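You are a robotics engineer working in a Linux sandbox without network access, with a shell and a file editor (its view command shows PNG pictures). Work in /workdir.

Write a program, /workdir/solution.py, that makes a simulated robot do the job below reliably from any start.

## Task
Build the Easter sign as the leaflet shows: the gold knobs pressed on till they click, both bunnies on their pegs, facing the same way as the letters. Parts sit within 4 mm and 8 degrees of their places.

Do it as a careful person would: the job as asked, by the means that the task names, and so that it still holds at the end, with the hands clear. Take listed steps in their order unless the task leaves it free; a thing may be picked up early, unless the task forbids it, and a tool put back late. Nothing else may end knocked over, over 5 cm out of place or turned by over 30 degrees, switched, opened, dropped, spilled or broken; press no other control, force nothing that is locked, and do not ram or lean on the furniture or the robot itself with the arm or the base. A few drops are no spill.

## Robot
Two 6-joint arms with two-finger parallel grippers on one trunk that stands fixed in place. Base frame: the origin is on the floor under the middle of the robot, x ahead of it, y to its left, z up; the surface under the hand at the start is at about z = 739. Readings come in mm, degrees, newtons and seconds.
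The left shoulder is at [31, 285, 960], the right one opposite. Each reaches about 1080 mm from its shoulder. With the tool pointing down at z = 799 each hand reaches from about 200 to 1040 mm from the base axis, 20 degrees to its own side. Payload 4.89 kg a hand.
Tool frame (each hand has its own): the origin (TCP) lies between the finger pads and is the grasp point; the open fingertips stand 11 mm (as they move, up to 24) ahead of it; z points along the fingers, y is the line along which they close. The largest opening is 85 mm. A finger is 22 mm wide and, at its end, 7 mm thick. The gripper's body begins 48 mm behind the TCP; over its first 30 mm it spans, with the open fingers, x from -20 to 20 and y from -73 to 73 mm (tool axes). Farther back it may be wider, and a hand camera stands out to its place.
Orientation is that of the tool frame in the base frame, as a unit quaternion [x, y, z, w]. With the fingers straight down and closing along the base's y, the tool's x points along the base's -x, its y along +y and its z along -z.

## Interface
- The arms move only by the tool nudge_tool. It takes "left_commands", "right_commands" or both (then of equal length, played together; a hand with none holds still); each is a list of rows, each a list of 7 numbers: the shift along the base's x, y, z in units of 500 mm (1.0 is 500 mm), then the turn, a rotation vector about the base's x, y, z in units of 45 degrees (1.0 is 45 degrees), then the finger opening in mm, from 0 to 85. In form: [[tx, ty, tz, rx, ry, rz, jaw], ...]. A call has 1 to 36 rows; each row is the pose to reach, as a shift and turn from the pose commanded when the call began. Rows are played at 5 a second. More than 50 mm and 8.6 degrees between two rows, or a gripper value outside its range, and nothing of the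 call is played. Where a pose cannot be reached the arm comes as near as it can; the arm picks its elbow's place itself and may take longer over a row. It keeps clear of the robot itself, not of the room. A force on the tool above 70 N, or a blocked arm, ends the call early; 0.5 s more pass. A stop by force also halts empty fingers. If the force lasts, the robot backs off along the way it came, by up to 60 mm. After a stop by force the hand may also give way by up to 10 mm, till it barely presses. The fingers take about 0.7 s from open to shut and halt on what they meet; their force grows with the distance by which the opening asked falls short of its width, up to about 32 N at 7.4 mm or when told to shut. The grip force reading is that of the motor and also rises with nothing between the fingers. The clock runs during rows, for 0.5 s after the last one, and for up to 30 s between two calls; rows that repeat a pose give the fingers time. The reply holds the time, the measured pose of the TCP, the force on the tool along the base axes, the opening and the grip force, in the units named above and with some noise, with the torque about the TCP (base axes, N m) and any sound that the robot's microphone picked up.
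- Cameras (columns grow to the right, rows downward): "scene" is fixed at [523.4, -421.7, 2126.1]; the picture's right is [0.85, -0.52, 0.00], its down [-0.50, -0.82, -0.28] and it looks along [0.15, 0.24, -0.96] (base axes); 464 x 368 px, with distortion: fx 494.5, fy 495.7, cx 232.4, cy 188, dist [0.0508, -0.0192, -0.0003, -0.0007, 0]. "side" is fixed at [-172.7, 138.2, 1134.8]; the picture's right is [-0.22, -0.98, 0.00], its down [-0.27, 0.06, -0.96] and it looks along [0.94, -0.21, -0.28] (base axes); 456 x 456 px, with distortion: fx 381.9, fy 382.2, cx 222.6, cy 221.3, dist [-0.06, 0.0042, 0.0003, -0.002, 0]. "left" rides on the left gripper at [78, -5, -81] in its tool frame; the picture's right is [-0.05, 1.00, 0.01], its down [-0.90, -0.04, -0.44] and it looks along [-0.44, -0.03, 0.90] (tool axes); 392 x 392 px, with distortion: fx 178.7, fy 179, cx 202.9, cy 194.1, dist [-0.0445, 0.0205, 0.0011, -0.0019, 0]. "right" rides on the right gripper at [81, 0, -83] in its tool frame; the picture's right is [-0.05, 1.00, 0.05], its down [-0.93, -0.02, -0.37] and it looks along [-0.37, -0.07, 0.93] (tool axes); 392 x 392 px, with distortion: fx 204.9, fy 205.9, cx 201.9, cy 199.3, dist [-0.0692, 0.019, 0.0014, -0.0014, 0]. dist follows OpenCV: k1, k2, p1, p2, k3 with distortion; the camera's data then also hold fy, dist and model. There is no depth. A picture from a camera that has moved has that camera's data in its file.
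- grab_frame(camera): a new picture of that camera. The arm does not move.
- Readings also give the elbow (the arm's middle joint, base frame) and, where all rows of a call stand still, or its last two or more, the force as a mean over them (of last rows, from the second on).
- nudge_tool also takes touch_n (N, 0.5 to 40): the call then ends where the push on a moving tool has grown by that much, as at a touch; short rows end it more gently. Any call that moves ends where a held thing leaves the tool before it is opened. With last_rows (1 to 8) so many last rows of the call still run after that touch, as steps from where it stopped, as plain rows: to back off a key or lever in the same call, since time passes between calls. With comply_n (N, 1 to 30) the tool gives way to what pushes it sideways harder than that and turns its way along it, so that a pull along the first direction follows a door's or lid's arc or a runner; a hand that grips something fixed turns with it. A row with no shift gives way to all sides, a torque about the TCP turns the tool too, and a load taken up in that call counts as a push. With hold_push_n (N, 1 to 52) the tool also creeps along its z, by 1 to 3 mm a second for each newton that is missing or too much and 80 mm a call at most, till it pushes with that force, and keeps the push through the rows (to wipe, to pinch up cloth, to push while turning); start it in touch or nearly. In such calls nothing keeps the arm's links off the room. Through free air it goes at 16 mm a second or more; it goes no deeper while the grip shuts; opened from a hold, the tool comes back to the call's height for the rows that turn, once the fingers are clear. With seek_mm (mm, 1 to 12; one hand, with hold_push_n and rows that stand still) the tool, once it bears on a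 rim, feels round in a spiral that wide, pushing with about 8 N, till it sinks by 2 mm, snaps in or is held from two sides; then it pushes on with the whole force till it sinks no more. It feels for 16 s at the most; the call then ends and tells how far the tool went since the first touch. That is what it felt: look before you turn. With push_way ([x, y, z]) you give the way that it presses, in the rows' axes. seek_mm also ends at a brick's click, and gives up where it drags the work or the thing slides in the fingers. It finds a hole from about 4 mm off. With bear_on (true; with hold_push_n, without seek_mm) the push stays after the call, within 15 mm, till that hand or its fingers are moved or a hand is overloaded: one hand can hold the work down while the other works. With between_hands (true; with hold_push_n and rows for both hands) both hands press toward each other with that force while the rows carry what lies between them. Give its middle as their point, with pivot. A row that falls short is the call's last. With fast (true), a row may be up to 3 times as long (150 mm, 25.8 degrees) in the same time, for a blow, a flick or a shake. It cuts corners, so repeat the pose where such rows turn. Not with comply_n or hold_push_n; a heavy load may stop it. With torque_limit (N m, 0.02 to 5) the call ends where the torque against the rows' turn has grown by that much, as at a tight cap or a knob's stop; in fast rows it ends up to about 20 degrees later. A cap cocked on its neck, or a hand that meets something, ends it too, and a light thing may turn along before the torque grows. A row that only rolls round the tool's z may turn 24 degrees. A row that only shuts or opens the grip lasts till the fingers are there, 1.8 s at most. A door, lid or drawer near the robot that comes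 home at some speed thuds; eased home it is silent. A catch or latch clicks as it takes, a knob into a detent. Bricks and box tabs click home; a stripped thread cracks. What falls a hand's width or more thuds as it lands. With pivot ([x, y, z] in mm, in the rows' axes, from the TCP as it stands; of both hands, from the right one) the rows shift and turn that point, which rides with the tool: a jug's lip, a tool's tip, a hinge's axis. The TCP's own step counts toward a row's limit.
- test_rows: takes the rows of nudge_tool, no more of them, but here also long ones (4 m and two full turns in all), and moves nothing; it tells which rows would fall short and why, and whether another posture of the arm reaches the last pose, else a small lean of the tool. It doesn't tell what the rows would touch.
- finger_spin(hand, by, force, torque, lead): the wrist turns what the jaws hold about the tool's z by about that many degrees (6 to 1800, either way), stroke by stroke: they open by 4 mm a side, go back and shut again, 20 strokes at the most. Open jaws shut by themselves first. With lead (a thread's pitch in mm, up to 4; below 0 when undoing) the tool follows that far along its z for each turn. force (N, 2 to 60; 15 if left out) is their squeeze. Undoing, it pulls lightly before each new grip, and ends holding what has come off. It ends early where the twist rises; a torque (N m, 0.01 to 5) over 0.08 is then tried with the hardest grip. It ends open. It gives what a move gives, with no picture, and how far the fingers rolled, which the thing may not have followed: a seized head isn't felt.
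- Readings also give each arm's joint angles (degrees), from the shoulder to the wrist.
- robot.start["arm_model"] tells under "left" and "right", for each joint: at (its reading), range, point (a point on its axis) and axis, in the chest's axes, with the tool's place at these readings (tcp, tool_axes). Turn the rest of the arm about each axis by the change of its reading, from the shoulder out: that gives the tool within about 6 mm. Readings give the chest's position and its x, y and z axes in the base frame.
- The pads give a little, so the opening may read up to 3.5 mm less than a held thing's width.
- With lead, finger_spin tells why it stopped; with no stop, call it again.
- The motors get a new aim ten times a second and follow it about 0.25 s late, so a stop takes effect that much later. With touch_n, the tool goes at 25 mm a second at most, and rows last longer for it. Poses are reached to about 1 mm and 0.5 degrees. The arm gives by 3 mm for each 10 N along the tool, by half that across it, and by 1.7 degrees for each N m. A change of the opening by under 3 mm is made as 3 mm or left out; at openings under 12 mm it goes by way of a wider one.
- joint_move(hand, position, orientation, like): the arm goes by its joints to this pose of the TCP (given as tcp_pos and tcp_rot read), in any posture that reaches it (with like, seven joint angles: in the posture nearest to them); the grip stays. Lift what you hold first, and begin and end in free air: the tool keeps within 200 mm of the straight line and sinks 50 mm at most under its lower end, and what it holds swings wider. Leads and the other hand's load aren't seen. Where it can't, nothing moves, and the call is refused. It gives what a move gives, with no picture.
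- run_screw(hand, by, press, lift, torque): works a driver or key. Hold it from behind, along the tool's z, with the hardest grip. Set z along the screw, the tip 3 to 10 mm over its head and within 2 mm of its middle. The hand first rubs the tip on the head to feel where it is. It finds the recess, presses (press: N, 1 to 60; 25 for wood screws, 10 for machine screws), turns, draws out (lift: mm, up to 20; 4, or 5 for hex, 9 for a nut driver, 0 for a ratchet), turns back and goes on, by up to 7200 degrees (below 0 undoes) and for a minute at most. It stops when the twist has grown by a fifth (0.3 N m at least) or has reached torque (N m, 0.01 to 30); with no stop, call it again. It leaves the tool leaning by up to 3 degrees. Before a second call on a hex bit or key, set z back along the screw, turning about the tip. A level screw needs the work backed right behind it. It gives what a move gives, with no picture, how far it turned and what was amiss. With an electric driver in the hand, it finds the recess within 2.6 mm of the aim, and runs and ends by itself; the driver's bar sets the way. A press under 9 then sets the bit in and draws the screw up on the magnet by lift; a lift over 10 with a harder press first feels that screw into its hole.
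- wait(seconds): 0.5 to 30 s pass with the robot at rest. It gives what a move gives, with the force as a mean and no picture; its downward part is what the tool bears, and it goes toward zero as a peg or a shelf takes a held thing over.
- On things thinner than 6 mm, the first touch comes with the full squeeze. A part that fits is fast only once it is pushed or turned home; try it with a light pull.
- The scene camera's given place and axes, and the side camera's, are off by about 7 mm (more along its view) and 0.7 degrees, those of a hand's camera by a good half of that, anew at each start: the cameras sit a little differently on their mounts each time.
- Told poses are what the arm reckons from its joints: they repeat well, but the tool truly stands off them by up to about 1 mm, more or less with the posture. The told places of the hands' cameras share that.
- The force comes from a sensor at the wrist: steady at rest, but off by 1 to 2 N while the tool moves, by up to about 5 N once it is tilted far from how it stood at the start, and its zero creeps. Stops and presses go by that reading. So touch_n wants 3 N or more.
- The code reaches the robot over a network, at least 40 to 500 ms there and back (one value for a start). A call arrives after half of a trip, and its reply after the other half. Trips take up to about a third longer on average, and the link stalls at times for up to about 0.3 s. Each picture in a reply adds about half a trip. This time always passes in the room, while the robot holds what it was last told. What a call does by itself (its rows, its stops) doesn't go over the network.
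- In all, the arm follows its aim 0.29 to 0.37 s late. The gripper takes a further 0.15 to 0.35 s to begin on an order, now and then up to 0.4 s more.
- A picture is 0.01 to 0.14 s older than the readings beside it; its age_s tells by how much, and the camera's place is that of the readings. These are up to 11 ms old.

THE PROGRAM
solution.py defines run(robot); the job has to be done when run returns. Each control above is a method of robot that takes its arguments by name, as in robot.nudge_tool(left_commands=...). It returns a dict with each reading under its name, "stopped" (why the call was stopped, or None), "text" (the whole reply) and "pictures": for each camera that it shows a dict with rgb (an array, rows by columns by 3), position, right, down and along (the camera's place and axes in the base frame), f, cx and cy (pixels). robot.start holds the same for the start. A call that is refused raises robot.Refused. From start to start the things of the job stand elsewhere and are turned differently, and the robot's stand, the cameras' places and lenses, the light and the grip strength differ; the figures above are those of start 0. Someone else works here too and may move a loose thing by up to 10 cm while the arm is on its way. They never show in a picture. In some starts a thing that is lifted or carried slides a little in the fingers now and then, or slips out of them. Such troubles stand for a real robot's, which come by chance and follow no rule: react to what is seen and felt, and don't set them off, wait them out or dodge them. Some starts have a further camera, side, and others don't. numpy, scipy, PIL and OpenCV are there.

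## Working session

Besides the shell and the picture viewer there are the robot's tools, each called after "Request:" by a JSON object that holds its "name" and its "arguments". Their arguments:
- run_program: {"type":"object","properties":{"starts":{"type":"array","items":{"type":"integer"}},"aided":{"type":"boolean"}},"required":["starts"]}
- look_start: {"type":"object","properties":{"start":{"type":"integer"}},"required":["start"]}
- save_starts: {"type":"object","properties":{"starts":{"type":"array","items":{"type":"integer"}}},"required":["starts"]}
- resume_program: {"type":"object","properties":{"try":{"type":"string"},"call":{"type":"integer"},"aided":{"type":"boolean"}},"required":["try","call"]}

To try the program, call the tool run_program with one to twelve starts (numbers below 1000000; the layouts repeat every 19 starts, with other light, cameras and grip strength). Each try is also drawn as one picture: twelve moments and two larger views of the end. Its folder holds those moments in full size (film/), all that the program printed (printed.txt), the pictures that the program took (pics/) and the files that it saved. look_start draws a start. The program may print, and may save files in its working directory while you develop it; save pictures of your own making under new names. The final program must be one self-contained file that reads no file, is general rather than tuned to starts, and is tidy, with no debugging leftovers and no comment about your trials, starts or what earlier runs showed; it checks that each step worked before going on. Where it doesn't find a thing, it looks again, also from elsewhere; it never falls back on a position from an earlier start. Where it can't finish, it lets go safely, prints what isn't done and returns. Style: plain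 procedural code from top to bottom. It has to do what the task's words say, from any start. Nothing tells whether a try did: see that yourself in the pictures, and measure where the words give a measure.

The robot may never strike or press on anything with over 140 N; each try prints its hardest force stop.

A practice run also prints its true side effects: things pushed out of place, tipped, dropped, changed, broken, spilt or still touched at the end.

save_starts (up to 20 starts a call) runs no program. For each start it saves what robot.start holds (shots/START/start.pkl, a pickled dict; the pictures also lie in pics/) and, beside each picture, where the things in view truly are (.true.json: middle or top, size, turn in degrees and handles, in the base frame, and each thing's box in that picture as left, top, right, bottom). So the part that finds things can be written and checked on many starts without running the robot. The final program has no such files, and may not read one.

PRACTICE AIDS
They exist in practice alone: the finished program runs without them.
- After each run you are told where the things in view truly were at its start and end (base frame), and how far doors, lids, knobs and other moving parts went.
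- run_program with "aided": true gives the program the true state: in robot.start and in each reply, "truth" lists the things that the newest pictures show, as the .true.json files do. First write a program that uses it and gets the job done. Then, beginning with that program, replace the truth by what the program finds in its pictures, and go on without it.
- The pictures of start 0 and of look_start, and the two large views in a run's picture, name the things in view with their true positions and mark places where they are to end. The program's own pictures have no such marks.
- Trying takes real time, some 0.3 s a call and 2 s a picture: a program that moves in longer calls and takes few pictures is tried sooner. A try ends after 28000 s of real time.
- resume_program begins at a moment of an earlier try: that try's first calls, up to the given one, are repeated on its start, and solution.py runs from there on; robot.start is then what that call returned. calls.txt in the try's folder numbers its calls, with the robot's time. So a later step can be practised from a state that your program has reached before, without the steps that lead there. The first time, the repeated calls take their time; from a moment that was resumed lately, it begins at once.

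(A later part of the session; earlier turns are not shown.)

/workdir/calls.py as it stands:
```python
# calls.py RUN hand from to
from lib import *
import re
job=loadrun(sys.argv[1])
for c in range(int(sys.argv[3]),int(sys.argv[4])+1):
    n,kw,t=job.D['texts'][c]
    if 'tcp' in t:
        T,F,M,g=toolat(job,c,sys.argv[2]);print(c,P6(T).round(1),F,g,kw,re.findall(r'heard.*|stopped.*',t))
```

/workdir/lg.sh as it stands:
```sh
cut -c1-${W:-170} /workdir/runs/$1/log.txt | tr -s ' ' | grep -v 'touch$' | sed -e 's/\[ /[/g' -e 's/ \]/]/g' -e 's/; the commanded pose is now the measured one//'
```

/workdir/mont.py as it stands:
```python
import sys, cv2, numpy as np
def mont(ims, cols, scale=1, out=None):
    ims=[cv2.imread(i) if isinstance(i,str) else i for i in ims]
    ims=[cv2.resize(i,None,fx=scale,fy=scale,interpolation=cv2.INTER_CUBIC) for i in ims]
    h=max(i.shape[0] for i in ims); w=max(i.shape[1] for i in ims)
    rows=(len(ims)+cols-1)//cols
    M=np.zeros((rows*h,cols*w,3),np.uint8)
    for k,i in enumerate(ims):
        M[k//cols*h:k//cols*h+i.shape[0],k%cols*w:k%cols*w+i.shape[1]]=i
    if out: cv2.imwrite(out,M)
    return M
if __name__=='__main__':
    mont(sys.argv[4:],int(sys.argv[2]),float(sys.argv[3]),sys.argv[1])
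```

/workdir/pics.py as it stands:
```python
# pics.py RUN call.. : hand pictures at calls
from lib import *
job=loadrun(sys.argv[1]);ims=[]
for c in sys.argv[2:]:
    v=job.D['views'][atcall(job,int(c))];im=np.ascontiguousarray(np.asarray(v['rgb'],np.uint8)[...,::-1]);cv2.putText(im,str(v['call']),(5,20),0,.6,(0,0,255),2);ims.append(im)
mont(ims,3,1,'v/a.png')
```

```bash
cd /workdir && cat src/a_geom.py src/b_parts.py src/c_vision.py
```

```text
"""Builds the Easter sign: posts, rail, knobs, pickets, letters, bunnies.

Lengths are mm and angles degrees. Poses are 4 x 4 matrices. The sign's own frame has its origin
in the middle of the base's top, x to the reader's right, y toward the leaflet and z up.
"""
import functools
import itertools
from types import SimpleNamespace

import cv2
import numpy as np
from scipy import ndimage
from scipy.sparse.csgraph import dijkstra
from scipy.spatial import ConvexHull
from scipy.spatial.transform import Rotation

HANDS = ("left", "right")
UP = np.array([0.0, 0.0, 1.0])


# ---------------------------------------------------------------- poses

def shift(x=0.0, y=0.0, z=0.0):
    pose = np.eye(4)
    pose[:3, 3] = x, y, z
    return pose


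def turn(x=0.0, y=0.0, z=0.0):
    pose = np.eye(4)
    pose[:3, :3] = cv2.Rodrigues(np.radians([x, y, z]))[0]
    return pose


def frame(axes, origin):
    pose = shift(*origin)
    pose[:3, :3] = axes
    return pose


def aligning(start, end):
    """The shortest turn that takes one direction to another."""
    return frame(Rotation.align_vectors([end], [start])[0].as_matrix(), (0, 0, 0))


def twist(step):
    return shift(*step[:3]) @ turn(*step[3:6])


def inverse(pose):
    return np.linalg.inv(pose)


def carry(pose, points):
    return np.asarray(points, float) @ pose[:3, :3].T + pose[:3, 3]


def unit(vectors):
    return vectors / np.maximum(np.linalg.norm(vectors, axis=-1, keepdims=True), 1e-9)


def difference(start, end):
    """The shift and the rotation vector, along the outer axes, that take start to end."""
    rotation = Rotation.from_matrix(end[:3, :3] @ start[:3, :3].T)
    return end[:3, 3] - start[:3, 3], rotation.as_rotvec(degrees=True)


def apart(start, end):
    return tuple(float(np.linalg.norm(part)) for part in difference(start, end))


def moved(pose, way, rotation=(0.0, 0.0, 0.0)):
    return frame(turn(*rotation)[:3, :3] @ pose[:3, :3], pose[:3, 3] + way)


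def steps(start, end, stride, swing):
    way, rotation = difference(start, end)
    count = int(max(np.linalg.norm(way) / stride, np.linalg.norm(rotation) / swing)) + 1
    return [moved(start, way * k / count, rotation * k / count) for k in range(1, count + 1)]


def lean(pose):
    return float(np.degrees(np.arccos(np.clip(pose[2, 2], -1, 1))))


# ---------------------------------------------------------------- shapes, as unions of convex pieces

def box(x0, x1, y0, y1, z0, z1):
    return np.array(list(itertools.product((x0, x1), (y0, y1), (z0, z1))), float)


def stack(*levels):
    """A piece through rectangles (half width, half depth, z)."""
    return np.array([(a * x, b * y, z) for x, y, z in levels for a in (-1, 1) for b in (-1, 1)], float)


def circle(x, y, radius, z, count=16):
    angles = np.arange(count) * 2 * np.pi / count
    return np.c_[x + radius * np.cos(angles), y + radius * np.sin(angles), np.full(count, float(z))]


def rectangle(x, y, width, depth, z):
    return np.array([(x + a * width / 2, y + b * depth / 2, z) for a, b in ((-1, -1), (1, -1), (1, 1), (-1, 1))])


def lathe(*levels):
    """A round piece through circles (radius, z)."""
    return np.vstack([circle(0, 0, radius, z) for radius, z in levels])


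def prism(outline, half_depth=6.0):
    return np.array([(x, y, z) for x, z in outline for y in (-half_depth, half_depth)], float)


def stroke(path, width=8.5):
    """The pieces of a letter's stroke along a path of points (x, z)."""
    path = np.array(path, float)
    along = unit(np.diff(path, axis=0))[np.r_[0, 0:len(path) - 1, -1]]
    mitre = unit(along[:-1] + along[1:])
    half = mitre[:, ::-1] * (1, -1) * width / 2 / (mitre * along[1:]).sum(1, keepdims=True)
    return [prism(np.vstack([(path - half)[k:k + 2], (path + half)[k:k + 2]])) for k in range(len(path) - 1)]


def egg(middle, radii, rotation=(0.0, 0.0, 0.0), count=120):
    k = np.arange(count) + 0.5
    z = 1 - 2 * k / count
    ball = np.c_[np.sqrt(1 - z * z) * np.cos(2.39996 * k), np.sqrt(1 - z * z) * np.sin(2.39996 * k), z]
    return carry(shift(*middle) @ turn(*rotation), ball * radii * (1 + 1.4 / count))


def depth_inside(shape, points):
    """How deep each point lies in each piece; below zero outside."""
    heights = points @ shape["planes"][:, :3].T + shape["planes"][:, 3]
    return -np.maximum.reduceat(heights, shape["first"], axis=1)


def make_shape(pieces, rims=(), spacing=2.0, trim=()):
    """Pieces, their face planes, and points along all edges with the normals of the faces that meet there.

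    Rims are the outlines of holes in faces that look up. Pieces listed in trim have a colour of their own.
    """
    planes, samples = [], []

    def sample(a, b, left, right, owner):
        length = np.linalg.norm(b - a)
        count = max(1, int(length / spacing))
        for k in range(count):
            samples.append(np.r_[a + (b - a) * (k + 1) / (count + 1), (b - a) / length, left, right,
                                 owner, length / count])

    for owner, corners in enumerate(pieces):
        hull = ConvexHull(corners)
        planes.append(np.unique(hull.equations.round(5), axis=0))
        for face, (simplex, beside) in enumerate(zip(hull.simplices, hull.neighbors)):
            for k, other in enumerate(beside):
                left, right = hull.equations[face, :3], hull.equations[other, :3]
                if other > face and left @ right < 0.99999:
                    sample(corners[simplex[k - 1]], corners[simplex[k - 2]], left, right, owner)
    for rim in rims:
        for a, b in zip(rim, np.roll(rim, -1, axis=0)):
            sample(a, b, UP, UP, -1)
    shape = {"pieces": list(pieces), "rims": list(rims), "trim": tuple(trim), "planes": np.vstack(planes),
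             "first": np.cumsum([0] + [len(p) for p in planes[:-1]])}
    corners = np.vstack(pieces)
    shape["corners"] = corners[ConvexHull(corners).vertices]
    shape["bulk"] = corners[np.unique((corners @ egg((0, 0, 0), 1 / np.ptp(corners, axis=0), count=60).T).argmax(0))]
    shape["middle"] = (corners.min(0) + corners.max(0)) / 2
    shape["radius"] = np.linalg.norm(corners - shape["middle"], axis=1).max()
    samples = np.array(samples)
    points, left, right = samples[:, :3], samples[:, 6:9], samples[:, 9:12]
    is_trim = np.isin(np.arange(len(pieces)), trim)
    same_paint = is_trim[samples[:, 12].astype(int)][:, None] == is_trim
    buried = depth_inside(shape, points).max(1) > 0.3
    for a, b in ((left, right), (right, left)):
        beyond = points + 0.2 * unit(a - b * (a * b).sum(1, keepdims=True)) - 0.2 * b
        flush = (depth_inside(shape, beyond) > 0) & same_paint & (samples[:, 12:13] != np.arange(len(pieces)))
        buried |= flush.any(1)
    samples = samples[~buried | (samples[:, 12] < 0)]
    shape.update(points=samples[:, :3], along=samples[:, 3:6], left=samples[:, 6:9], right=samples[:, 9:12],
                 owner=samples[:, 12].astype(int), length=samples[:, 13])
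    return shape


def blocked(shape, starts, ways):
    """Which of the segments from starts along ways pass through the shape."""
    normals = shape["planes"][:, :3].T
    height = starts @ normals + shape["planes"][:, 3] + 0.12
    rate = ways @ normals
    rate[np.abs(rate) < 1e-9] = 1e-9
    cut = -height / rate
    enter = np.maximum.reduceat(np.where(rate < 0, cut, 0.0), shape["first"], axis=1)
    leave = np.minimum.reduceat(np.where(rate > 0, cut, 1.0), shape["first"], axis=1)
    return (np.maximum(enter, 0) < np.minimum(leave, 1)).any(1)


# ---------------------------------------------------------------- the kit, at its nominal size

FENCE_Y, LETTER_Y = 36.0, -26.0
POST_X = (-132.0, 132.0)
PICKET_X = (-92.0, -46.0, 0.0, 46.0, 92.0)
LETTER_X = (-105.0, -63.0, -21.0, 21.0, 63.0, 105.0)
MAT_Z, TABLE_Z = -26.0, -34.0
BASE_RIMS = ([rectangle(x, FENCE_Y, 17.05, 17.05, 0) for x in POST_X]
             + [rectangle(x, FENCE_Y, 27.3, 7.2, 0) for x in PICKET_X]
             + [rectangle(x, LETTER_Y, 35.4, 13.35, 0) for x in LETTER_X])
BASE_PLATE = box(-200, 200, -60, 60, MAT_Z, 0)
PEGS = ((-170.0, -12.0, 0.0), (170.0, -12.0, 0.0))
SLOT_DEPTH, RAIL_Z, KNOB_Z, BUNNY_YAW = 14.0, 55.0, 63.0, 5.0
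ENTRY = {"rail": 18, "knob": 10, "picket": KNOB_Z + SLOT_DEPTH, "bunny": 12}
TABLE, MAT = box(-642, 642, -287, 600, -70, TABLE_Z), box(-410.4, 410.4, -240, 90, TABLE_Z, MAT_Z)
HOLDERS = [box(237.3, 373.3, -112, 72, MAT_Z, -14), box(-294.2, -246.2, -134, 82, MAT_Z, -10),
           box(-382.5, -334.5, -36, 82, MAT_Z, -10), box(-75, -65, -140, -100, MAT_Z, -14),
           box(65, 75, -140, -100, MAT_Z, -14)]
TRAY_RIMS = [rectangle(x, y, 35.4, 13.4, -14) for x in (265.3, 345.3) for y in (-95, -20, 55)]
SEATS = {"picket": [(-270.4, 57.5 - 45 * k, MAT_Z) for k in range(5)],
         "post": [(-355.8, 50, MAT_Z), (-355.8, -15, MAT_Z)], "rail": [(0, -120, -14)],
         **dict.fromkeys("EASTR", [(*rim[:, :2].mean(0), MAT_Z) for rim in TRAY_RIMS])}
LEAFLET = np.array([(x, y, z) for x in (-210, 210) for y, z in ((0, 0), (148.5, 257.2), (185, -3))], float)
EASEL = np.vstack([LEAFLET, LEAFLET * (1, 1, 0) - 10 * UP])

# Name, kind and colour: log(red / green), log(blue / green) and log(brightness). The plainest to see come first.
WHITE, GOLD, PINK, PURPLE = (0.0, 0.0, 5.0), (0.18, -0.95, 4.45), (0.46, 0.23, 4.8), (0.17, 0.46, 4.8)
KIT = ([("pink E", "E", PINK), ("purple E", "E", PURPLE), ("green S", "S", (-0.43, -0.28, 4.75)),
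        ("blue T", "T", (-0.33, 0.25, 4.9)), ("yellow A", "A", (0.11, -0.88, 4.7)),
        ("orange R", "R", (0.41, -0.9, 4.55)), ("black bunny", "bunny", (-0.06, 0.02, 3.4))]
       + [("knob", "knob", GOLD)] * 2 + [("picket", "picket", WHITE)] * 5 + [("post", "post", WHITE)] * 2
       + [("rail", "rail", (0.11, -0.17, 5.2)), ("beige bunny", "bunny", (0.15, -0.26, 4.65))])
SYMMETRY = {"post": 4, "rail": 2, "knob": 12, "picket": 2, "A": 2, "T": 2}

# Where a part can be pinched: the axis along which the jaws close, the middle, the width and a cost.
LETTER_GRIPS = [(1, (0, 0, 40), 12, 0), (1, (0, 0, 56), 12, 5), (1, (0, 0, 9), 12, 20), (0, (0, 0, 11.5), 34, 20),
                (2, (0, 0, 30.75), 61.5, 35)]
GRIPS = {"post": [(1, (0, 0, 48), 16, 0), (1, (0, 0, 20), 16, 30)],
         "rail": [(1, (x, 0, 2), 20, abs(x) / 2) for x in (0, -30, 30)],
         "knob": [(1, (0, 0, 8.6), 22.2, 0)], "bunny": [(0, (0, -5, 11.5), 35.6, 0), (0, (0, -17.7, 29), 27.8, 30)],
         "picket": [(1, (0, 0, 90), 6, 0), (1, (0, 0, 20), 6, 30)] + [(0, (0, 0, z), 26, 20) for z in (90, 55, 20)],
         **dict.fromkeys("EASTR", LETTER_GRIPS)}


def kit_shapes(scale):
    """Each kind of part, upright and facing the reader, with the origin in the middle of its foot."""
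    tab = stack((15.5, 4.5, 0), (17, 6, 1.8), (17, 6, 16))
    leg = prism([(-17, 16), (-8.2, 16), (2.7, 61.5), (-6.1, 61.5)])
    hook = np.array([(13.3, 13.2), (6.3, 18.2), (0, 18.7), (-6.3, 18), (-10.9, 13.9), (-11.4, 7.9), (-6.4, 2.6)])
    bowl = [(2.2 + 9.3 * np.cos(a), 47.6 + 9.6 * np.sin(a)) for a in np.radians(np.arange(90, -91, -30))]
    foot = egg((13.3, -14.6, 2), (4.2, 8.6, 5.6), (0, -9, 5), 30)
    bunny = [egg((0, 0.4, 8.5), (17.9, 20.6, 19.7), (10, 0, 0), 160), egg((0, -17.7, 29.1), (13.9, 14.9, 12.6), (16, 0, 0), 90),
             egg((2.8, -6.4, 47.1), (4.9, 6.6, 11.4), count=40), egg((-6, -0.5, 42.1), (3.9, 6, 6.5), (-21, 0, 0), 30),
             egg((0.8, 4, 43.7), (7.6, 5.2, 2.8), (-19, -5, 11), 30), egg((0, 20, 13.1), (5, 4.2, 4.7), count=24),
             egg((0, -30.8, 28.8), (2.3, 2.6, 2.6), count=14), egg((0, -18.6, 11.6), (10, 7, 5), count=24),
             foot, foot * (-1, 1, 1)]
    kinds = {
        "base": ([BASE_PLATE] + [lathe((5.2, 0), (5.2, 9), (3.6, 11.7)) + peg for peg in PEGS], BASE_RIMS, ()),
        "mat": ([MAT] + HOLDERS, TRAY_RIMS, ()),
        "post": ([stack((6.5, 6.5, 0), (8, 8, 1.8), (8, 8, 69)), lathe((4, 69), (4, 85), (3, 87))], (), (1,)),
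        "rail": ([box(-145, 145, -10, 10, 0, 8)],
                 [rectangle(x, 0, 27.6, 7.6, 8) for x in PICKET_X] + [circle(x, 0, 4.7, 8) for x in POST_X], ()),
        "knob": ([lathe(*[(11.25 * np.cos(a), 8.6 + 11.2 * np.sin(a)) for a in np.linspace(-0.875, 1.43, 9)])], (), ()),
        "picket": ([stack((11.5, 1.8, 0), (13, 3, 1.8), (13, 3, 105), (0.1, 3, 118))], (), ()),
        "E": ([tab, box(-15.7, -7, -6, 6, 16, 61.5), box(-7, 16.5, -6, 6, 52.9, 61.5),
               box(-7, 11.4, -6, 6, 34.3, 43.1), box(-7, 16.5, -6, 6, 16, 24.6)], (), (0,)),
        "A": ([tab, leg, leg * (-1, 1, 1), box(-8, 8, -6, 6, 26.1, 35.3)], (), (0,)),
        "S": ([tab] + stroke(np.vstack([hook, -hook[::-1]]) + (0, 38.8), 8.4), (), (0,)),
        "T": ([tab, box(-16.8, 16.8, -6, 6, 53, 61.5), box(-4.3, 4.3, -6, 6, 16, 53)], (), (0,)),
        "R": ([tab, box(-15.8, -7.2, -6, 6, 16, 61.5), prism([(-6, 37), (4.6, 37), (16.8, 16), (6.8, 16)])]
              + stroke([(-7.2, 57.2), *bowl, (-7.2, 38)], 8.6), (), (0,)),
        "bunny": ([np.maximum(piece, (-99, -99, 0)) for piece in bunny], (), ())}
    return {kind: make_shape([piece * scale for piece in pieces], [rim * scale for rim in rims],
                             4.0 if rims else 2.0, trim) for kind, (pieces, rims, trim) in kinds.items()}


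def bench_shape(shapes, mat_pose):
    """The base together with the mat and its holders."""
    pieces, rims = (shapes["base"][key] + [carry(mat_pose, item) for item in shapes["mat"][key]]
                    for key in ("pieces", "rims"))
    return make_shape(pieces, rims, 4.0)


# ---------------------------------------------------------------- the robot's own build

def tip_reach(jaw):
    """How far the fingertips stand ahead of the TCP."""
    return float(np.sqrt(57.5 ** 2 - (jaw / 2 - 5.7) ** 2) - 33.0)


def gripper_pieces(jaw):
    """Both pads, then the linkages, the body and the camera, in the tool frame."""
    half, tip = jaw / 2, tip_reach(jaw)
    knuckle = np.array([half + 7.5, tip - 44.5])
    heel = knuckle + (18, -6.5)
    swing = 0.699 - np.arcsin((knuckle[0] - 13.2) / 57.5)
    crank = np.array([30.6 + 31.8 * np.cos(swing - 0.129), -83.5 + 31.8 * np.sin(swing - 0.129)])

    def link(width, *ends):
        return np.vstack([np.roll(circle(y, z, 6.5, x, 8), 1, axis=1) for y, z in ends for x in (-width, width)])

    finger = [box(-11, 11, half, half + 7.5, tip - 37.5, tip),
              box(-7.5, 7.5, half + 7, half + 14.5, knuckle[1], tip - 8),
              link(13.5, knuckle, heel), link(19.5, knuckle, (13.2, -77.5)),
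              link(13.5, heel, crank), link(13.5, crank, (30.6, -83.5))]
    body = np.vstack([circle(0, 0, 40, -150), circle(0, 0, 40, -92), stack((30, 36, -66), (21, 21, -48))])
    return ([piece * (1, side, 1) for piece in finger for side in (1, -1)]
            + [body, box(-56, -30, -17, 17, -128, -82),
               prism([(62, -82), (96, -72), (106, -92), (98, -104), (70, -112)], 19),
               prism([(70, -90), (75, -110), (36, -132), (36, -105)], 10)])


# ---------------------------------------------------------------- pictures and edge fitting

OPPONENT = np.array([[0.35, 0.35, 0.35], [1, -1, 0], [0.55, 0.55, -1.1]], np.float32)


def make_view(picture):
    view = dict(picture)
    axes = np.c_[picture["right"], picture["down"], picture["along"]]
    view["told"] = frame(Rotation.from_matrix(axes).as_matrix(), picture["position"])
    view["smooth"] = cv2.GaussianBlur(np.asarray(picture["rgb"], np.float32), (0, 0), 0.6)
    view["image"] = view["smooth"] @ OPPONENT.T
    view["hidden"] = np.zeros(view["image"].shape[:2], np.uint8)
    return view


def project(view, points):
    """Pixels of points given in the camera's frame."""
    k1, k2, p1, p2, k3 = view.get("dist", np.zeros(5))
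    z = np.maximum(points[..., 2], 1.0)
    x, y = points[..., 0] / z, points[..., 1] / z
    r = np.minimum(x * x + y * y, 2.5)
    gain = 1 + r * (k1 + r * (k2 + r * k3)) + 2 * np.clip(p1 * y + p2 * x, -0.01, 0.01)
    return np.stack([view["f"] * (x * gain + p2 * r) + view["cx"],
                     view.get("fy", view["f"]) * (y * gain + p1 * r) + view["cy"]], -1)


def read(image, pixels, method=cv2.INTER_LINEAR, outside=0):
    return cv2.remap(image, pixels.astype(np.float32), None, method, borderValue=outside)


def silhouette(view, pieces, pose, size=None, corner=(0, 0), zoom=1.0):
    mask = np.zeros(size or view["hidden"].shape, np.uint8)
    for piece in pieces:
        points = carry(pose, piece)
        if points[:, 2].max() > 10:
            pixels = np.clip((project(view, points) - corner) * zoom, -30000, 30000)
            cv2.fillConvexPoly(mask, cv2.convexHull(np.round(pixels * 8).astype(np.int32)), 1, shift=3)
    return mask


def grow(mask, by):
    disc = cv2.getStructuringElement(cv2.MORPH_ELLIPSE, (2 * abs(by) + 1,) * 2)
    return (cv2.dilate if by > 0 else cv2.erode)(mask, disc)


def seen_edges(shape, pose, view):
    """Indices of the shape's edge points that show in the view; pose takes the shape to the camera."""
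    sight = inverse(pose)[:3, 3] - shape["points"]
    left, right = ((unit(sight) * shape[side]).sum(1) for side in ("left", "right"))
    sharp = ((shape["left"] * shape["right"]).sum(1) < 0.6) | (shape["owner"] < 0)
    index = np.flatnonzero((left * right < 0) | (sharp & (np.minimum(left, right) > 0.25)))
    points = carry(pose, shape["points"][index])
    pixels = project(view, points)
    limit = np.array(view["hidden"].shape[::-1]) - 7
    inside = (points[:, 2] > 20) & (pixels.min(1) > 6) & (pixels < limit).all(1)
    index, pixels = index[inside], np.round(pixels[inside]).astype(int)
    index = index[view["hidden"][pixels[:, 1], pixels[:, 0]] == 0]
    index = index[~blocked(shape, shape["points"][index], sight[index])]
    for other, place in view.get("screens", ()):
        into = inverse(place) @ view["camera"]
        points = carry(into @ pose, shape["points"][index])
        ways = into[:3, 3] - points
        if len(index) and np.linalg.norm(np.cross(unit(ways), into[:3, 3] - other["middle"]), axis=1).min() < other["radius"]:
            index = index[~blocked(other, points, ways)]
    return index


def match_edges(shape, pose, view, reach):
    """For each edge point in view, the likeliest edge of the picture within about reach pixels."""
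    index = seen_edges(shape, pose, view)
    if len(index) < 3:
        return None
    points = shape["points"][index]
    pixels = project(view, carry(pose, points))
    along = project(view, carry(pose, points + shape["along"][index] * shape["length"][index, None])) - pixels
    span = np.minimum(np.linalg.norm(along, axis=1), 4) / 3
    along = unit(along)
    normal = np.c_[-along[:, 1], along[:, 0]]
    offsets = np.arange(-np.ceil(2 * reach + 2), np.ceil(2 * reach + 2) + 0.1, 0.5)
    line = pixels[:, None] + offsets[:, None] * normal[:, None]
    before, middle, after = (read(view["image"], line + k * along[:, None], cv2.INTER_CUBIC) for k in (-1, 0, 1))
    profile = (before + middle + after) / 3
    slope = np.linalg.norm(profile[:, 2:] - profile[:, :-2], axis=2)
    askew = np.linalg.norm(after - before, axis=2)[:, 2:-2] / 2
    peak, offsets = slope[:, 1:-1], offsets[2:-2]
    clarity = peak ** 2 / (peak ** 2 + 16 + 2 * askew ** 2) * (peak >= slope[:, :-2]) * (peak > slope[:, 2:])
    best = (clarity * np.sqrt(peak) * np.exp(-0.5 * (offsets / reach) ** 2)).argmax(1)
    row = np.arange(len(best))
    a, b, c = (slope[row, best + k] for k in range(3))
    offset = offsets[best] + 0.25 * np.clip((c - a) / np.maximum(2 * b - a - c, 1e-6), -1, 1)
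    return {"view": view, "points": points, "normal": normal, "span": span, "weight": span * clarity[row, best],
            "offset": offset, "goal": (pixels * normal).sum(1) + offset}


def adjust(terms, values, prior, spread, reach, rounds=2):
    """Robust least squares; each term is matched edges and the pose that the values give their shape."""
    values, spread = np.array(values, float), np.array(spread, float)
    free = np.flatnonzero(spread)
    for _ in range(rounds):
        stiffness = np.diag(spread[free] ** -2.0)
        pull = stiffness @ (prior - values)[free]
        trials = [values] + list(values + 1e-3 * np.eye(len(values))[free])
        for edges, pose_of in terms:
            if edges:
                pixels = project(edges["view"], np.array([carry(pose_of(x), edges["points"]) for x in trials]))
                miss = edges["goal"] - (pixels * edges["normal"]).sum(2)
                slope = (miss[0] - miss[1:]) * 1e3
                weighted = slope * 4 * edges["weight"] / (1 + (miss[0] / (0.6 * reach)) ** 2)
                stiffness += weighted @ slope.T
                pull += weighted @ miss[0]
        values[free] += np.linalg.solve(stiffness, pull)
    return values


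def fit(shape, pose, views, spread, reaches=(3, 2, 1.5, 1, 1), about=None):
    """Moves a shape onto the views' edges. spread tells how far it may shift and turn in the frame about."""
    about = shift(*carry(pose, shape["middle"])) if about is None else about
    rest = inverse(about) @ pose
    values = np.zeros(6)
    for reach in reaches:
        terms = []
        for view in views:
            def pose_of(x, camera=inverse(view["camera"]) @ about):
                return camera @ twist(x) @ rest
            terms.append((match_edges(shape, pose_of(values), view, reach), pose_of))
        values = adjust(terms, values, np.zeros(6), spread, reach)
    return about @ twist(values) @ rest


def edge_support(shape, pose, views, slack=0.8):
    """How much of the shape's edges the views bear out, and how much of them they should show."""
    borne, length = 0.0, 0.0
    for view in views:
        edges = match_edges(shape, inverse(view["camera"]) @ pose, view, slack)
        if edges:
            borne += edges["weight"] @ np.exp(-0.5 * (edges["offset"] / slack) ** 2)
            length += edges["span"].sum()
    return borne, length


def edge_score(shape, pose, views):
    borne, length = edge_support(shape, pose, views)
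    return borne / (length + 3)


def some_edges(shape, chosen):
    """The shape with only the chosen edge points counting."""
    return dict(shape, length=shape["length"] * chosen)


def spot_base(view, guess, extent, grain, yaws, scales):
    """Matches the base's outline and slots against a plan of the view. Gives a score, the pose and the size."""
    line = np.arange(-extent, extent + 0.1, grain)
    plan = np.dstack([*np.meshgrid(line, line), np.zeros((len(line),) * 2)])
    rgb = read(view["smooth"], project(view, carry(inverse(view["told"]) @ guess, plan)))
    warmth = (rgb[..., 0] - rgb[..., 1]) / (rgb[..., 0] + rgb[..., 1] + 30)
    lit = grow(grow(rgb[..., 0], int(11 / grain)), -int(11 / grain))
    hollow = (lit - rgb[..., 0]) / (lit + 30)
    half = int(240 / grain)
    best = (-np.inf, guess, 1.0)
    for yaw, scale in itertools.product(yaws, scales):
        def draw(outlines):
            canvas = np.zeros((2 * half + 1,) * 2, np.uint8)
            corners = [carry(turn(z=yaw), outline)[:, :2] * scale / grain + half for outline in outlines]
            cv2.fillPoly(canvas, [np.round(c * 8).astype(np.int32) for c in corners], 1, shift=3)
            return canvas.astype(np.float32) / canvas.sum(dtype=np.float32)
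        plate = draw([rectangle(0, 0, 396, 116, 0)])
        border = draw([rectangle(0, 0, 404, 124, 0), rectangle(0, -8, 434, 166, 0)])
        outline = cv2.matchTemplate(warmth, plate - border, cv2.TM_CCORR)
        slots = cv2.matchTemplate(hollow, draw(BASE_RIMS) - plate, cv2.TM_CCORR)
        _, score, _, at = cv2.minMaxLoc(np.maximum(outline, 0) * np.maximum(slots + 0.05, 0))
        if score > best[0]:
            best = (score, guess @ shift(*((np.array(at) + half) * grain - extent)) @ turn(z=yaw), scale)
    return best
```

```bash
cd /workdir && cat src/g_plan.py; sh lg.sh 021_start58 | tail -60 | cut -c1-220; cat t13.py
```

```text
# ---------------------------------------------------------------- choosing a grasp

def pinches(kind, shape, scale):
    """The direction, middle, width and cost of each way to pinch a part. A bunny may have to be taken any way round."""
    found = [(np.eye(3)[axis], np.multiply(point, scale), width * scale, cost) for axis, point, width, cost in GRIPS[kind]]
    for across in unit(egg((0, 0, 0), 1, count=200))[:100 * (kind == "bunny")]:
        low, high = shape["corners"][np.argsort(shape["corners"] @ across)[[0, -1]]]
        skew = np.linalg.norm(np.cross(high - low, across))
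        if skew < 13:
            found.append((across, (low + high) / 2, (high - low) @ across, 35 + 2 * skew))
    return found


def list_grasps(kind, shape, scale):
    """Poses of the tool in a part's frame, the widths between the pads, and costs that grow as the hold gets poor."""
    bites = {"knob": (6, 4.5), "bunny": (9, 7.5, 6, 4.5)}.get(kind, np.arange(9, -10, -1.5))
    grasps = []
    for across, point, width, cost in pinches(kind, shape, scale):
        level = shift(*point) @ aligning((0, 1, 0), across)
        pads = [(x, side * (0.475 * width - 0.8), tip_reach(width) - z)
                for side in (-1, 1) for x in range(-10, 11, 2) for z in range(1, 24, 2)]
        for angle, bite, aside in itertools.product(range(0, 360, 15), bites, (0, -6, 6)):
            pose = level @ turn(y=angle) @ shift(aside, 0, bite - tip_reach(width))
            area = 4 * (depth_inside(shape, carry(pose, pads)).max(1) > 0).reshape(2, -1).sum(1).min()
            if area >= 20:
                grasps += [(pose @ turn(z=roll), width, cost + 9 - bite + abs(aside) + 1000 / area) for roll in (0, 180)]
    return [np.array(column) for column in zip(*grasps)]


def strain(job, hand, part, pose):
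    """For each grasp on the part at a pose, a cost for the arm's posture, and for having failed there before."""
    grasps, widths, _ = job.grasps[part.kind]
    tools = pose @ grasps
    tilt = np.degrees(np.arccos(np.clip(-tools[:, 2, 2], -1, 1)))
    wrist = np.linalg.norm((tools[:, :3, 3] - 242 * tools[:, :3, 2] - shoulder(job, hand))[:, :2], axis=1)
    roll = tools[:, :3, 1] @ pointing(bearing(job, hand, pose[:3, 3]))[:3, 1]
    crossing = max(0.0, pose[0, 3] * (1 if hand == "left" else -1))
    cost = (tilt / 4 + tilt ** 2 / 150 + 2 * (1 - roll) + 60 * np.maximum(-roll - 0.7, 0) + crossing / 10
            + np.maximum(abs(wrist - 570) - 190, 0) / 5)
    for tried in job.tried:
        cost += 20 * much_like(tools, tried)
    tips = tools[:, 2, 3] + np.vectorize(tip_reach)(widths) * tools[:, 2, 2] - 11 * abs(tools[:, 2, 0])
    floor = carry(pose, part.shape["corners"])[:, 2].min()
    return np.where((tilt < 78) & (abs(tools[:, 2, 1]) < 0.62) & (tips > floor - (8 if part.kind in ("knob", "rail") else 0)), cost, np.inf)


def finger_room(job, hand, pose, width, around):
    """The opening that leaves the fingers most room on their way down to a pose, and a cost for a tight fit."""
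    best, choice = 0.7, None
    for margin in (10, 6, 4, 2.5):
        jaw = min(85, round(width + 2 * margin))
        if margin > best and leeway(job, hand, [pose], gripper_skin(jaw), around) > 0.6:
            gap = leeway(job, hand, [moved(pose, rise * UP) for rise in (6, 20, 45, 100)], gripper_skin(jaw), around, best)
            if min(gap, 6) > best:
                best, choice = min(gap, 6), jaw
    return choice, 2.5 * (6 - best) ** 2 if choice else np.inf


def best_move(job, part, start, ends, hands=HANDS):
    """The cheapest way to take a part from a pose to one of some others with one grasp, or None."""
    count = SYMMETRY.get(part.kind, 1)
    stations = [[pose @ turn(z=360 * k / count) for pose in poses for k in range(count)] for poses in ([start], ends)]
    grasps, widths, hold = job.grasps[part.kind]
    costs = [np.array([[strain(job, hand, part, pose) for hand in hands] for pose in poses]) for poses in stations]
    total = hold + costs[0].min(0) + costs[1].min(0)
    around, jaws = obstacles(job, but=part), {}
    hulls = [[obstacle(carry(pose, part.shape["bulk"])) for pose in poses] for poses in stations]
    while np.isfinite(total.min()):
        h, g = np.unravel_index(total.argmin(), total.shape)
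        keys = [(end, costs[end][:, h, g].argmin(), h, g) for end in (0, 1)]
        untried = [key for key in keys if key not in jaws]
        if not untried:
            return SimpleNamespace(cost=total[h, g], hand=hands[h], grasp=grasps[g], width=widths[g],
                                   start=stations[0][keys[0][1]], end=stations[1][keys[1][1]],
                                   jaws=[jaws[key] for key in keys])
        end, k = untried[0][:2]
        jaws[untried[0]], extra = finger_room(job, hands[h], stations[end][k] @ grasps[g], widths[g],
                                              around + [hulls[end][k]])
        costs[end][k, h, g] += extra
        total[h, g] = hold[g] + costs[0][:, h, g].min() + costs[1][:, h, g].min()
    return None


def upstanding(job, part):
    """The obstacles that rise above the mat, but for a part."""
    return [thing for thing in obstacles(job, but=part) if thing[2][2] > MAT_Z * job.scale + 1]


def set_downs(job, part, rest, yaws):
    """Poses of the part on the clearest spots of the mat, in front of the base.

    A knob is so low that slanting fingers reach the mat a little before it does.
    """
    around = upstanding(job, part)
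    spots = [job.mat @ shift(*np.multiply((x, y, MAT_Z), job.scale))
             for x in range(-300, 301, 30) for y in (-200, -170)]
    spots.sort(key=lambda spot: abs(spot[0, 3] - rest[0, 3] / 2) / 30
               - clearance(np.array([[0, 0, 5, 0]]), spot, around, 60))
    spots = [spots[0], next(spot for spot in spots if apart(spot, spots[0])[0] > 100)]
    corners, drop = carry(rest, part.shape["corners"]), 4.5 if part.kind == "knob" else 0.5
    centred = moved(rest, -np.r_[carry(rest, part.shape["middle"])[:2], corners[:, 2].min() - drop])
    return [spot @ turn(z=yaw) @ centred for spot in spots for yaw in yaws]


def plan(job, part, goal, hands=HANDS):
    """The next move for a part: to its goal, else onto its foot on the mat, else to lie handily there.

    A knob's tilt is hard to see. One that is tipped, or cocked on its dowel, rights itself once it is on the mat.
    """
    here, tipped = shift(*part.pose[:3, 3]), lean(part.pose)
    choices = [] if part.kind == "knob" and (tipped > 10 or here[2, 3] > 40) else [(0, [goal])]
    if part.kind != "picket":
        choices.append((60, set_downs(job, part, here, range(0, 360 // SYMMETRY.get(part.kind, 1), 30))))
    if tipped > 45:
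        righting = unit(np.cross(part.pose[:3, 2], UP) + 0.1 * part.pose[:3, 0]) * min(90, tipped - 60)
        rest = moved(part.pose, 0, righting * (tipped > 120))
        rest = here @ turn(x=90) if part.kind == "knob" else levelled(part.shape, rest)
        toward_reader = -90 - np.degrees(np.arctan2(rest[1, 2], rest[0, 2]))
        choices.append((150 + 100 * part.staged, set_downs(job, part, rest, toward_reader + np.array([-30, 0, 30]))))
    best = None
    for detour, ends in choices:
        if best is None or best.cost > detour:
            move = best_move(job, part, part.pose, ends, hands)
            if move and (best is None or move.cost + detour < best.cost):
                best, move.cost, move.final = move, move.cost + detour, detour == 0
    return best
 => [-0.63 0.55 0.93 -0. 0. 0.33] True
 refit picket True 0.81 [0.4 0.6]
picket left 32 True [-262.99 -117.14 -23.26 2.49 -0.01 -0.21] # 280
 still picket 1 0.77 [0.3 0.1]
 still picket 1 0.73 [0.5 0.1]
 gap 0.1 [-0.36 0.33 0.35] [0.4 0.44 0.48 -0.21 -0.01 -0.1]
 hold 288 [(0.67, [3.5, -0.4, 2.2, -0.0]), (0.67, [4.0, -0.5, 2.6, -0.5])] False
 short 0 [0.15 0.49 74.81 0.07 0.06 -0.02] [0.17 -0.13 2.4]
 hold 291 [(0.69, [2.3, -0.6, -0.0, 0.0]), (0.68, [1.2, -0.5, -0.0, 1.0])] False
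 short 0 [-0.23 0.13 74.97 0.05 0.07 -0.01] [0.32 0.55 1.6]
 hold 294 [(0.69, [1.8, -0.7, 0.0, -0.0]), (0.69, [0.6, -0.6, 0.0, 1.0])] False
 short 2 [-2.05 -0.42 74.34 0.06 -0.09 0.02] [0.14 0.18 1.6]
 hold 297 [(0.64, [-0.9, -0.5, -0.0, -0.0]), (0.65, [-1.0, -0.5, -0.0, 0.2])] False
 short 2 [1.8 -0.1 74.93 0.1 -0.09 0.04] [-0.06 0.22 2.2]
 hold 300 [(0.65, [2.2, -0.8, -0.0, -0.0]), (0.64, [2.8, -0.8, 0.0, -0.4])] False
 short 1.8 [0.02 2.69 75.09 0.15 0.05 0.07] [-0.25 0.26 1.8]
 hold 303 [(0.52, [-7.1, -0.0, 0.0, 0.0]), (0.54, [-6.9, -0.0, -0.2, -1.8])] False
 short 1.8 [0. -1.82 74.71 0.1 -0.12 0.06] [0.7 -0.04 1.7]
 hold 306 [(0.63, [-2.8, 0.3, 0.0, 0.0]), (0.64, [-3.0, 0.4, 0.0, 0.3])] False
 short 4 [-4.35 0.42 75.27 0.13 0.06 0.06] [0.43 0.12 2.]
 hold 309 [(0.66, [3.6, -0.4, -0.0, -0.0]), (0.66, [4.5, -0.5, 0.1, -0.9])] False
 short 4 [4.95 -0.41 74.89 0.03 -0.1 0.04] [0.49 0.41 2.1]
 hold 312 [(0.67, [-3.3, 0.2, 0.0, -0.0]), (0.68, [-3.9, 0.3, 0.0, 0.5])] False
 hold 314 [(0.69, [0.1, 0.1, 0.1, -0.0]), (0.71, [0.6, 0.1, -1.4, 0.3])] False
 #317 heard: thud
Trouble: the picket didn't go in
 #318 heard: thud, thud
 refit picket True 0.12 [37.1 30.1]
 search picket 0.41 [-16.63 -283.07 -33.71 -0.3 -1.93 -1.25] 324
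 search picket 0.43 [162.15 -293.89 -29.98 89.2 0.37 89.89] 332
 search picket 0.38 [157.26 -285.4 -7.41 63.1 -72.48 -60.2] 339
 search picket 0.4 [618.64 44.79 -14.92 -78.8 76.2 13.14] 373
 search picket 0.57 [621.65 145.26 -13.37 -110.82 -78.84 -158.36] 379
 refit picket True 0.4 [7.2 15.7]
 search picket 0.49 [620.11 339.65 -19.73 -90.87 -69.89 -178.11] 384
 search picket 0.6 [613.18 37.76 -16.31 -91.29 51.79 -1.44] 388
 refit picket True 0.39 [27.7 11.6]
 search picket 0.28 [592.93 23.69 5.12 91.75 4.68 178.1] 392
 search picket 0.53 [624.89 -88.29 -26.27 -89.78 58.44 0.2] 398
 refit picket True 0.38 [2.5 6.5]
 search picket 0.31 [594.82 4.17 4.41 90.49 -8.72 0.42] 402
 search picket 0.49 [624.94 -140.32 -25.88 -91. 53.75 -1.17] 408
 search picket 0.42 [621.8 -35.54 -20.11 -90.07 -70.05 -179.98] 414
 search picket 0.47 [622.86 31.53 -20.48 -80.83 74.25 11.26] 448
 search picket 0.52 [623.7 156.05 -19.85 -104.74 -77.09 -164.86] 454
 refit picket True 0.41 [3.3 14.2]
 search picket 0.38 [620.46 342.03 -19.38 -90.92 -69.57 -178.65] 459
 search picket 0.62 [614.45 54.21 -18.49 -91.98 49.84 -2.66] 463
 refit picket True 0.39 [15.2 10.8]
 search picket 0.29 [636.79 208.2 -31.06 -89.06 -2.22 179.27] 467
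 search picket 0.55 [621.24 136.78 -19.52 -92.46 -69.76 -177.48] 473
Trouble: the right hand was held up: there is no free way
Trouble: the right hand was held up: there is no free way
Trouble: the right hand was held up: there is no free way
Trouble: the right hand was held up: there is no free way
Trouble: the right hand was held up: there is no free way
Trouble: the right hand was held up: there is no free way
Stopped: the right hand was held up: there is no free way
Not done: picket, pink E, yellow A, green S, blue T, purple E, orange R, black bunny, beige bunny
END calls 475 pics 179 robot time 1404.8 real 1781
# true in-hand offset (tool frame) for tagged pictures
from lib import *
for d in sys.argv[1:]:
    job=loadrun(d);out=[]
    for i,v in enumerate(job.D['views']):
        p=[p for p in setparts(job,i) if p.hand]
        if p:
            p=p[0];m=carry(v['tool']@p.held,p.shape['middle']);M=job.stand[v['hand']]
            c=[(carry(M,t['centre']),t) for t in v['truth'] if p.name.split()[0] in t['name']]
            if c:
                c,t=min(c,key=lambda c:np.linalg.norm(c[0]-m));e=(c-m)@v['tool'][:3,:3]
                if np.abs(e).max()>1.7 or abs(t['tilt']-lean(v['tool']@p.held))>2: out.append('%s #%d %s %s t%d'%(p.name,v['call'],v['tag'],e.round(1),t['tilt']))
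    print(d,'; '.join(out))
```

```bash
cd /workdir && export OMP_NUM_THREADS=1 OPENBLAS_NUM_THREADS=1; python3 t13.py 021_start58; rm -f v/a.png; python3 pics.py 021_start58 288 291 303 312 314; python3 calls.py 021_start58 left 284 320 | cut -c1-200; cat lib.py
```

```text
021_start58 picket #267  [-4.1 -0.6 -0.9] t0; picket #291  [-4.2 -0.5 -1.3] t0; picket #294  [-6.2 -0.8 -0.5] t0; picket #297  [-8.   0.  -0.7] t0; picket #300  [-6.8 -0.1 -1. ] t0; picket #303  [-9.1 -0.6 -0.5] t0; picket #306  [-2.6  0.  -1.2] t0; picket #312  [-2.7 -0.7 -1.5] t0
285 [-263.  -121.4   79.   177.3    0.1  179.9] [0.2, 0.0, 0.3] 5.9 {} []
286 [-263.3 -121.2  119.   177.3    0.1  179.9] [0.1, -0.2, -0.1] 5.9 {'touch_n': 6} []
287 [  89.4   34.6  187.8  179.8   -0.1 -180. ] [0.3, -0.2, 0.6] 5.6 {} []
289 [  93.2   34.8  165.6  179.8   -0.1 -180. ] [-0.1, -0.2, 2.4] 5.6 {'touch_n': 7} ["stopped in row 13 (left hand): the force on the tool changed by as much as was asked; the commanded pose now lies
290 [  93.3   34.6  185.4  179.8   -0.1 -180. ] [0.6, -0.2, -0.1] 5.6 {} []
292 [  95.4   34.6  165.6  179.8   -0.1 -180. ] [0.6, -0.2, 1.6] 5.6 {'touch_n': 7} ["stopped in row 11 (left hand): the force on the tool changed by as much as was asked; the commanded pose now lies 
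293 [  95.5   34.6  185.2  179.8   -0.1 -180. ] [0.1, -0.4, -0.1] 5.6 {} []
295 [  94.8   34.1  165.4  179.8    0.  -180. ] [0.2, -0.1, 1.6] 5.6 {'touch_n': 7} ["stopped in row 12 (left hand): the force on the tool changed by as much as was asked; the commanded pose now lies 
296 [  94.5   33.9  185.6  179.8   -0.1 -180. ] [0.1, -0.6, 0.2] 5.6 {} []
298 [  97.8   34.4  165.6  179.8    0.  -180. ] [0.2, 0.1, 2.2] 5.6 {'touch_n': 7} ["stopped in row 12 (left hand): the force on the tool changed by as much as was asked; the commanded pose now lies o
299 [  98.    34.5  185.4  179.8   -0.1 -180. ] [0.1, -0.5, 0.2] 5.6 {} []
301 [  98.4   37.   165.6  179.8   -0.1 -180. ] [0.2, 0.3, 1.8] 5.6 {'touch_n': 7} ["stopped in row 11 (left hand): the force on the tool changed by as much as was asked; the commanded pose now lies o
302 [  98.2   37.   185.2  179.8   -0.1 -180. ] [0.6, -0.5, 0.3] 5.6 {} []
304 [  91.1   32.6  165.4  179.8    0.  -180. ] [0.1, -0.7, 1.7] 5.6 {'touch_n': 7} ["stopped in row 13 (left hand): the force on the tool changed by as much as was asked; the commanded pose now lies 
305 [  91.1   32.6  185.2  179.8   -0.1 -180. ] [0.0, -0.5, 0.0] 5.6 {} []
307 [  84.4   35.   165.8  179.8   -0.1 -180. ] [0.2, -0.4, 2.0] 5.6 {'touch_n': 7} ["stopped in row 13 (left hand): the force on the tool changed by as much as was asked; the commanded pose now lies 
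308 [  84.3   35.   185.8  179.8   -0.1 -180. ] [0.3, -0.3, 0.1] 5.6 {} []
310 [  96.9   34.2  165.8  179.8    0.  -180. ] [0.5, -0.4, 2.1] 5.6 {'touch_n': 7} ["stopped in row 15 (left hand): the force on the tool changed by as much as was asked; the commanded pose now lies 
311 [  96.7   34.2  185.6  179.8   -0.1 -180. ] [0.5, -0.6, 0.1] 5.6 {} []
313 [  -1.6 -194.8  103.1  179.8   -0.1 -180. ] [0.2, 0.1, 0.5] 5.6 {} []
315 [  -1.3 -194.2   79.1  179.7   -0.  -180. ] [0.7, -0.5, 0.9] 5.6 {'touch_n': 4} ["stopped in row 13 (left hand): the force on the tool changed by as much as was asked; the commanded pose now lies 
316 [  -1.3 -194.3   79.1  179.7   -0.  -180. ] [0.4, -0.4, 0.9] 18.2 {} []
317 [  -1.8 -194.2  138.8  179.7   -0.  -180. ] [0.5, -0.2, 0.0] 18.2 {} ['heard: thud']
318 [  -1.8 -194.2  138.6  179.7   -0.  -180. ] [0.5, -0.4, 0.0] 18.2 {} ['heard: thud, thud']
319 [-345.  -325.2  350.   179.8    0.1 -102. ] [0.2, -0.4, 0.4] 18.2 {} []
320 [-345.  -325.1  350.   179.8    0.1 -102. ] [0.1, -0.6, 0.1] 18.2 {} []
import glob,pickle,time,sys
for _f in sorted(glob.glob('/workdir/src/*.py'))+['/workdir/dev/harness.py']:
    exec(compile(open(_f).read(),_f,'exec'))
from mont import mont
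def loadviews(path):
    D=pickle.load(open(path,'rb'));V=[]
    for v in D['views']:
        w=make_view(v);w['camera']=v['camera']
        if 'hand' in v: w['hidden']=grow(silhouette(w,gripper_pieces(v['jaw'])[:13],inverse(D['eye'][v['hand']])),3)
        V.append(w)
    return D,V
def crop(v,P,r,size=300,draw=()):
    c=carry(inverse(v['camera']),P);u=project(v,c);h=r*v['f']/np.linalg.norm(c)*np.linalg.norm(c)/c[2];z=size/2/h
    M=np.array([[z,0,size/2-z*u[0]],[0,z,size/2-z*u[1]]]);im=cv2.warpAffine(np.ascontiguousarray(np.asarray(v['rgb'],np.uint8)[...,::-1]),M,(size,size),flags=cv2.INTER_CUBIC)
    for sh,T in draw:
        C=inverse(v['camera'])@T
        for q in project(v,carry(C,sh['points'][seen_edges(sh,C,v)])):
            cv2.circle(im,tuple(int(round(a)) for a in (q-u)*z+size/2),1 if size>330 else 0,(0,255,0) if size>330 else (255,0,0),-1)
    return im
KIND=dict(pink='E',yellow='A',green='S',blue='T',purple='E',orange='R',black='bunny',beige='bunny',post='post',rail='rail',picket='picket')
def trueposes(D,s,K):
    from tr import truth
    out=[]
    for t in (truth(s).values() if isinstance(s,int) else s):
        n=[k for k in KIND if k in t['name']][0];h='left' if t['centre'][1]>inverse(D['mount']['left'])[1,3] else 'right'
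        T=D['mount'][h]@shift(*t['centre'])@turn(z=t['yaw']-86*(KIND[n]=='bunny'))@shift(*-K[KIND[n]]['middle'])
        out.append((n,T,t['tilt']))
    return out
def loadrun(d):
    D=pickle.load(open(f'runs/{d}/views.pkl','rb'));K=kit_shapes(D['scale'])
    job=SimpleNamespace(scale=D['scale'],stand=D['mount'],mount=dict(D['mount']),eye=D['eye'],told_eye=D['told_eye'],cast=D['cast'],fixtures=D['fixtures'],K=K,D=D,
        parts=[],mat=np.eye(4),table=np.eye(4),leaflet=D['leaflet'] if len(D['leaflet']) else np.eye(4),tried=[],steps=[])
    job.screens=furnish(job)
    if RECAST: job.cast={h:colour_cast([getview(job,i) for i,v in enumerate(D['views']) if v['hand']==h and not v['parts']]) for h in HANDS}
    return job
RECAST=True
def getview(job,i):
    v=job.D['views'][i];w=make_view(v);w['cast']=job.cast[v['hand']]
    w['hidden']=grow(silhouette(w,gripper_pieces(v['jaw'])[:13],inverse(job.eye[v['hand']])),3);w['paper']=grow(silhouette(w,[LEAFLET],inverse(w['camera'])@job.leaflet),2);return w
def atcall(job,c): return [i for i,v in enumerate(job.D['views']) if v['call']<=c][-1]
def setparts(job,i):
    job.parts=[SimpleNamespace(name=n,kind=k,colour=c[2],shape=job.K[k],pose=P,hand=h,held=H,place=None,hint=None,misses=0,staged=0,width=0) for (n,k,P,h,H),c in zip(job.D['views'][i]['parts'],KIT)];return job.parts
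def toolat(job,c,h):
    import re,json
    t=job.D['texts'][c][2];g=lambda k:json.loads(re.search(h+'_'+k+r': (.*)',t)[1])
    return job.stand[h]@frame(Rotation.from_quat(g('tcp_rot')).as_matrix(),g('tcp_pos')),g('wrist_force'),g('wrist_torque'),g('finger_gap')
def truthat(job,c,word):
    v=job.D['views'][atcall(job,c)];M=job.stand[v['hand']];yaw=P6(M)[5]
    return [(carry(M,t['centre']).round(1).tolist(),round((t['yaw']+yaw+90)%180-90),t['tilt']) for t in v['truth'] if word in t['name']]
```

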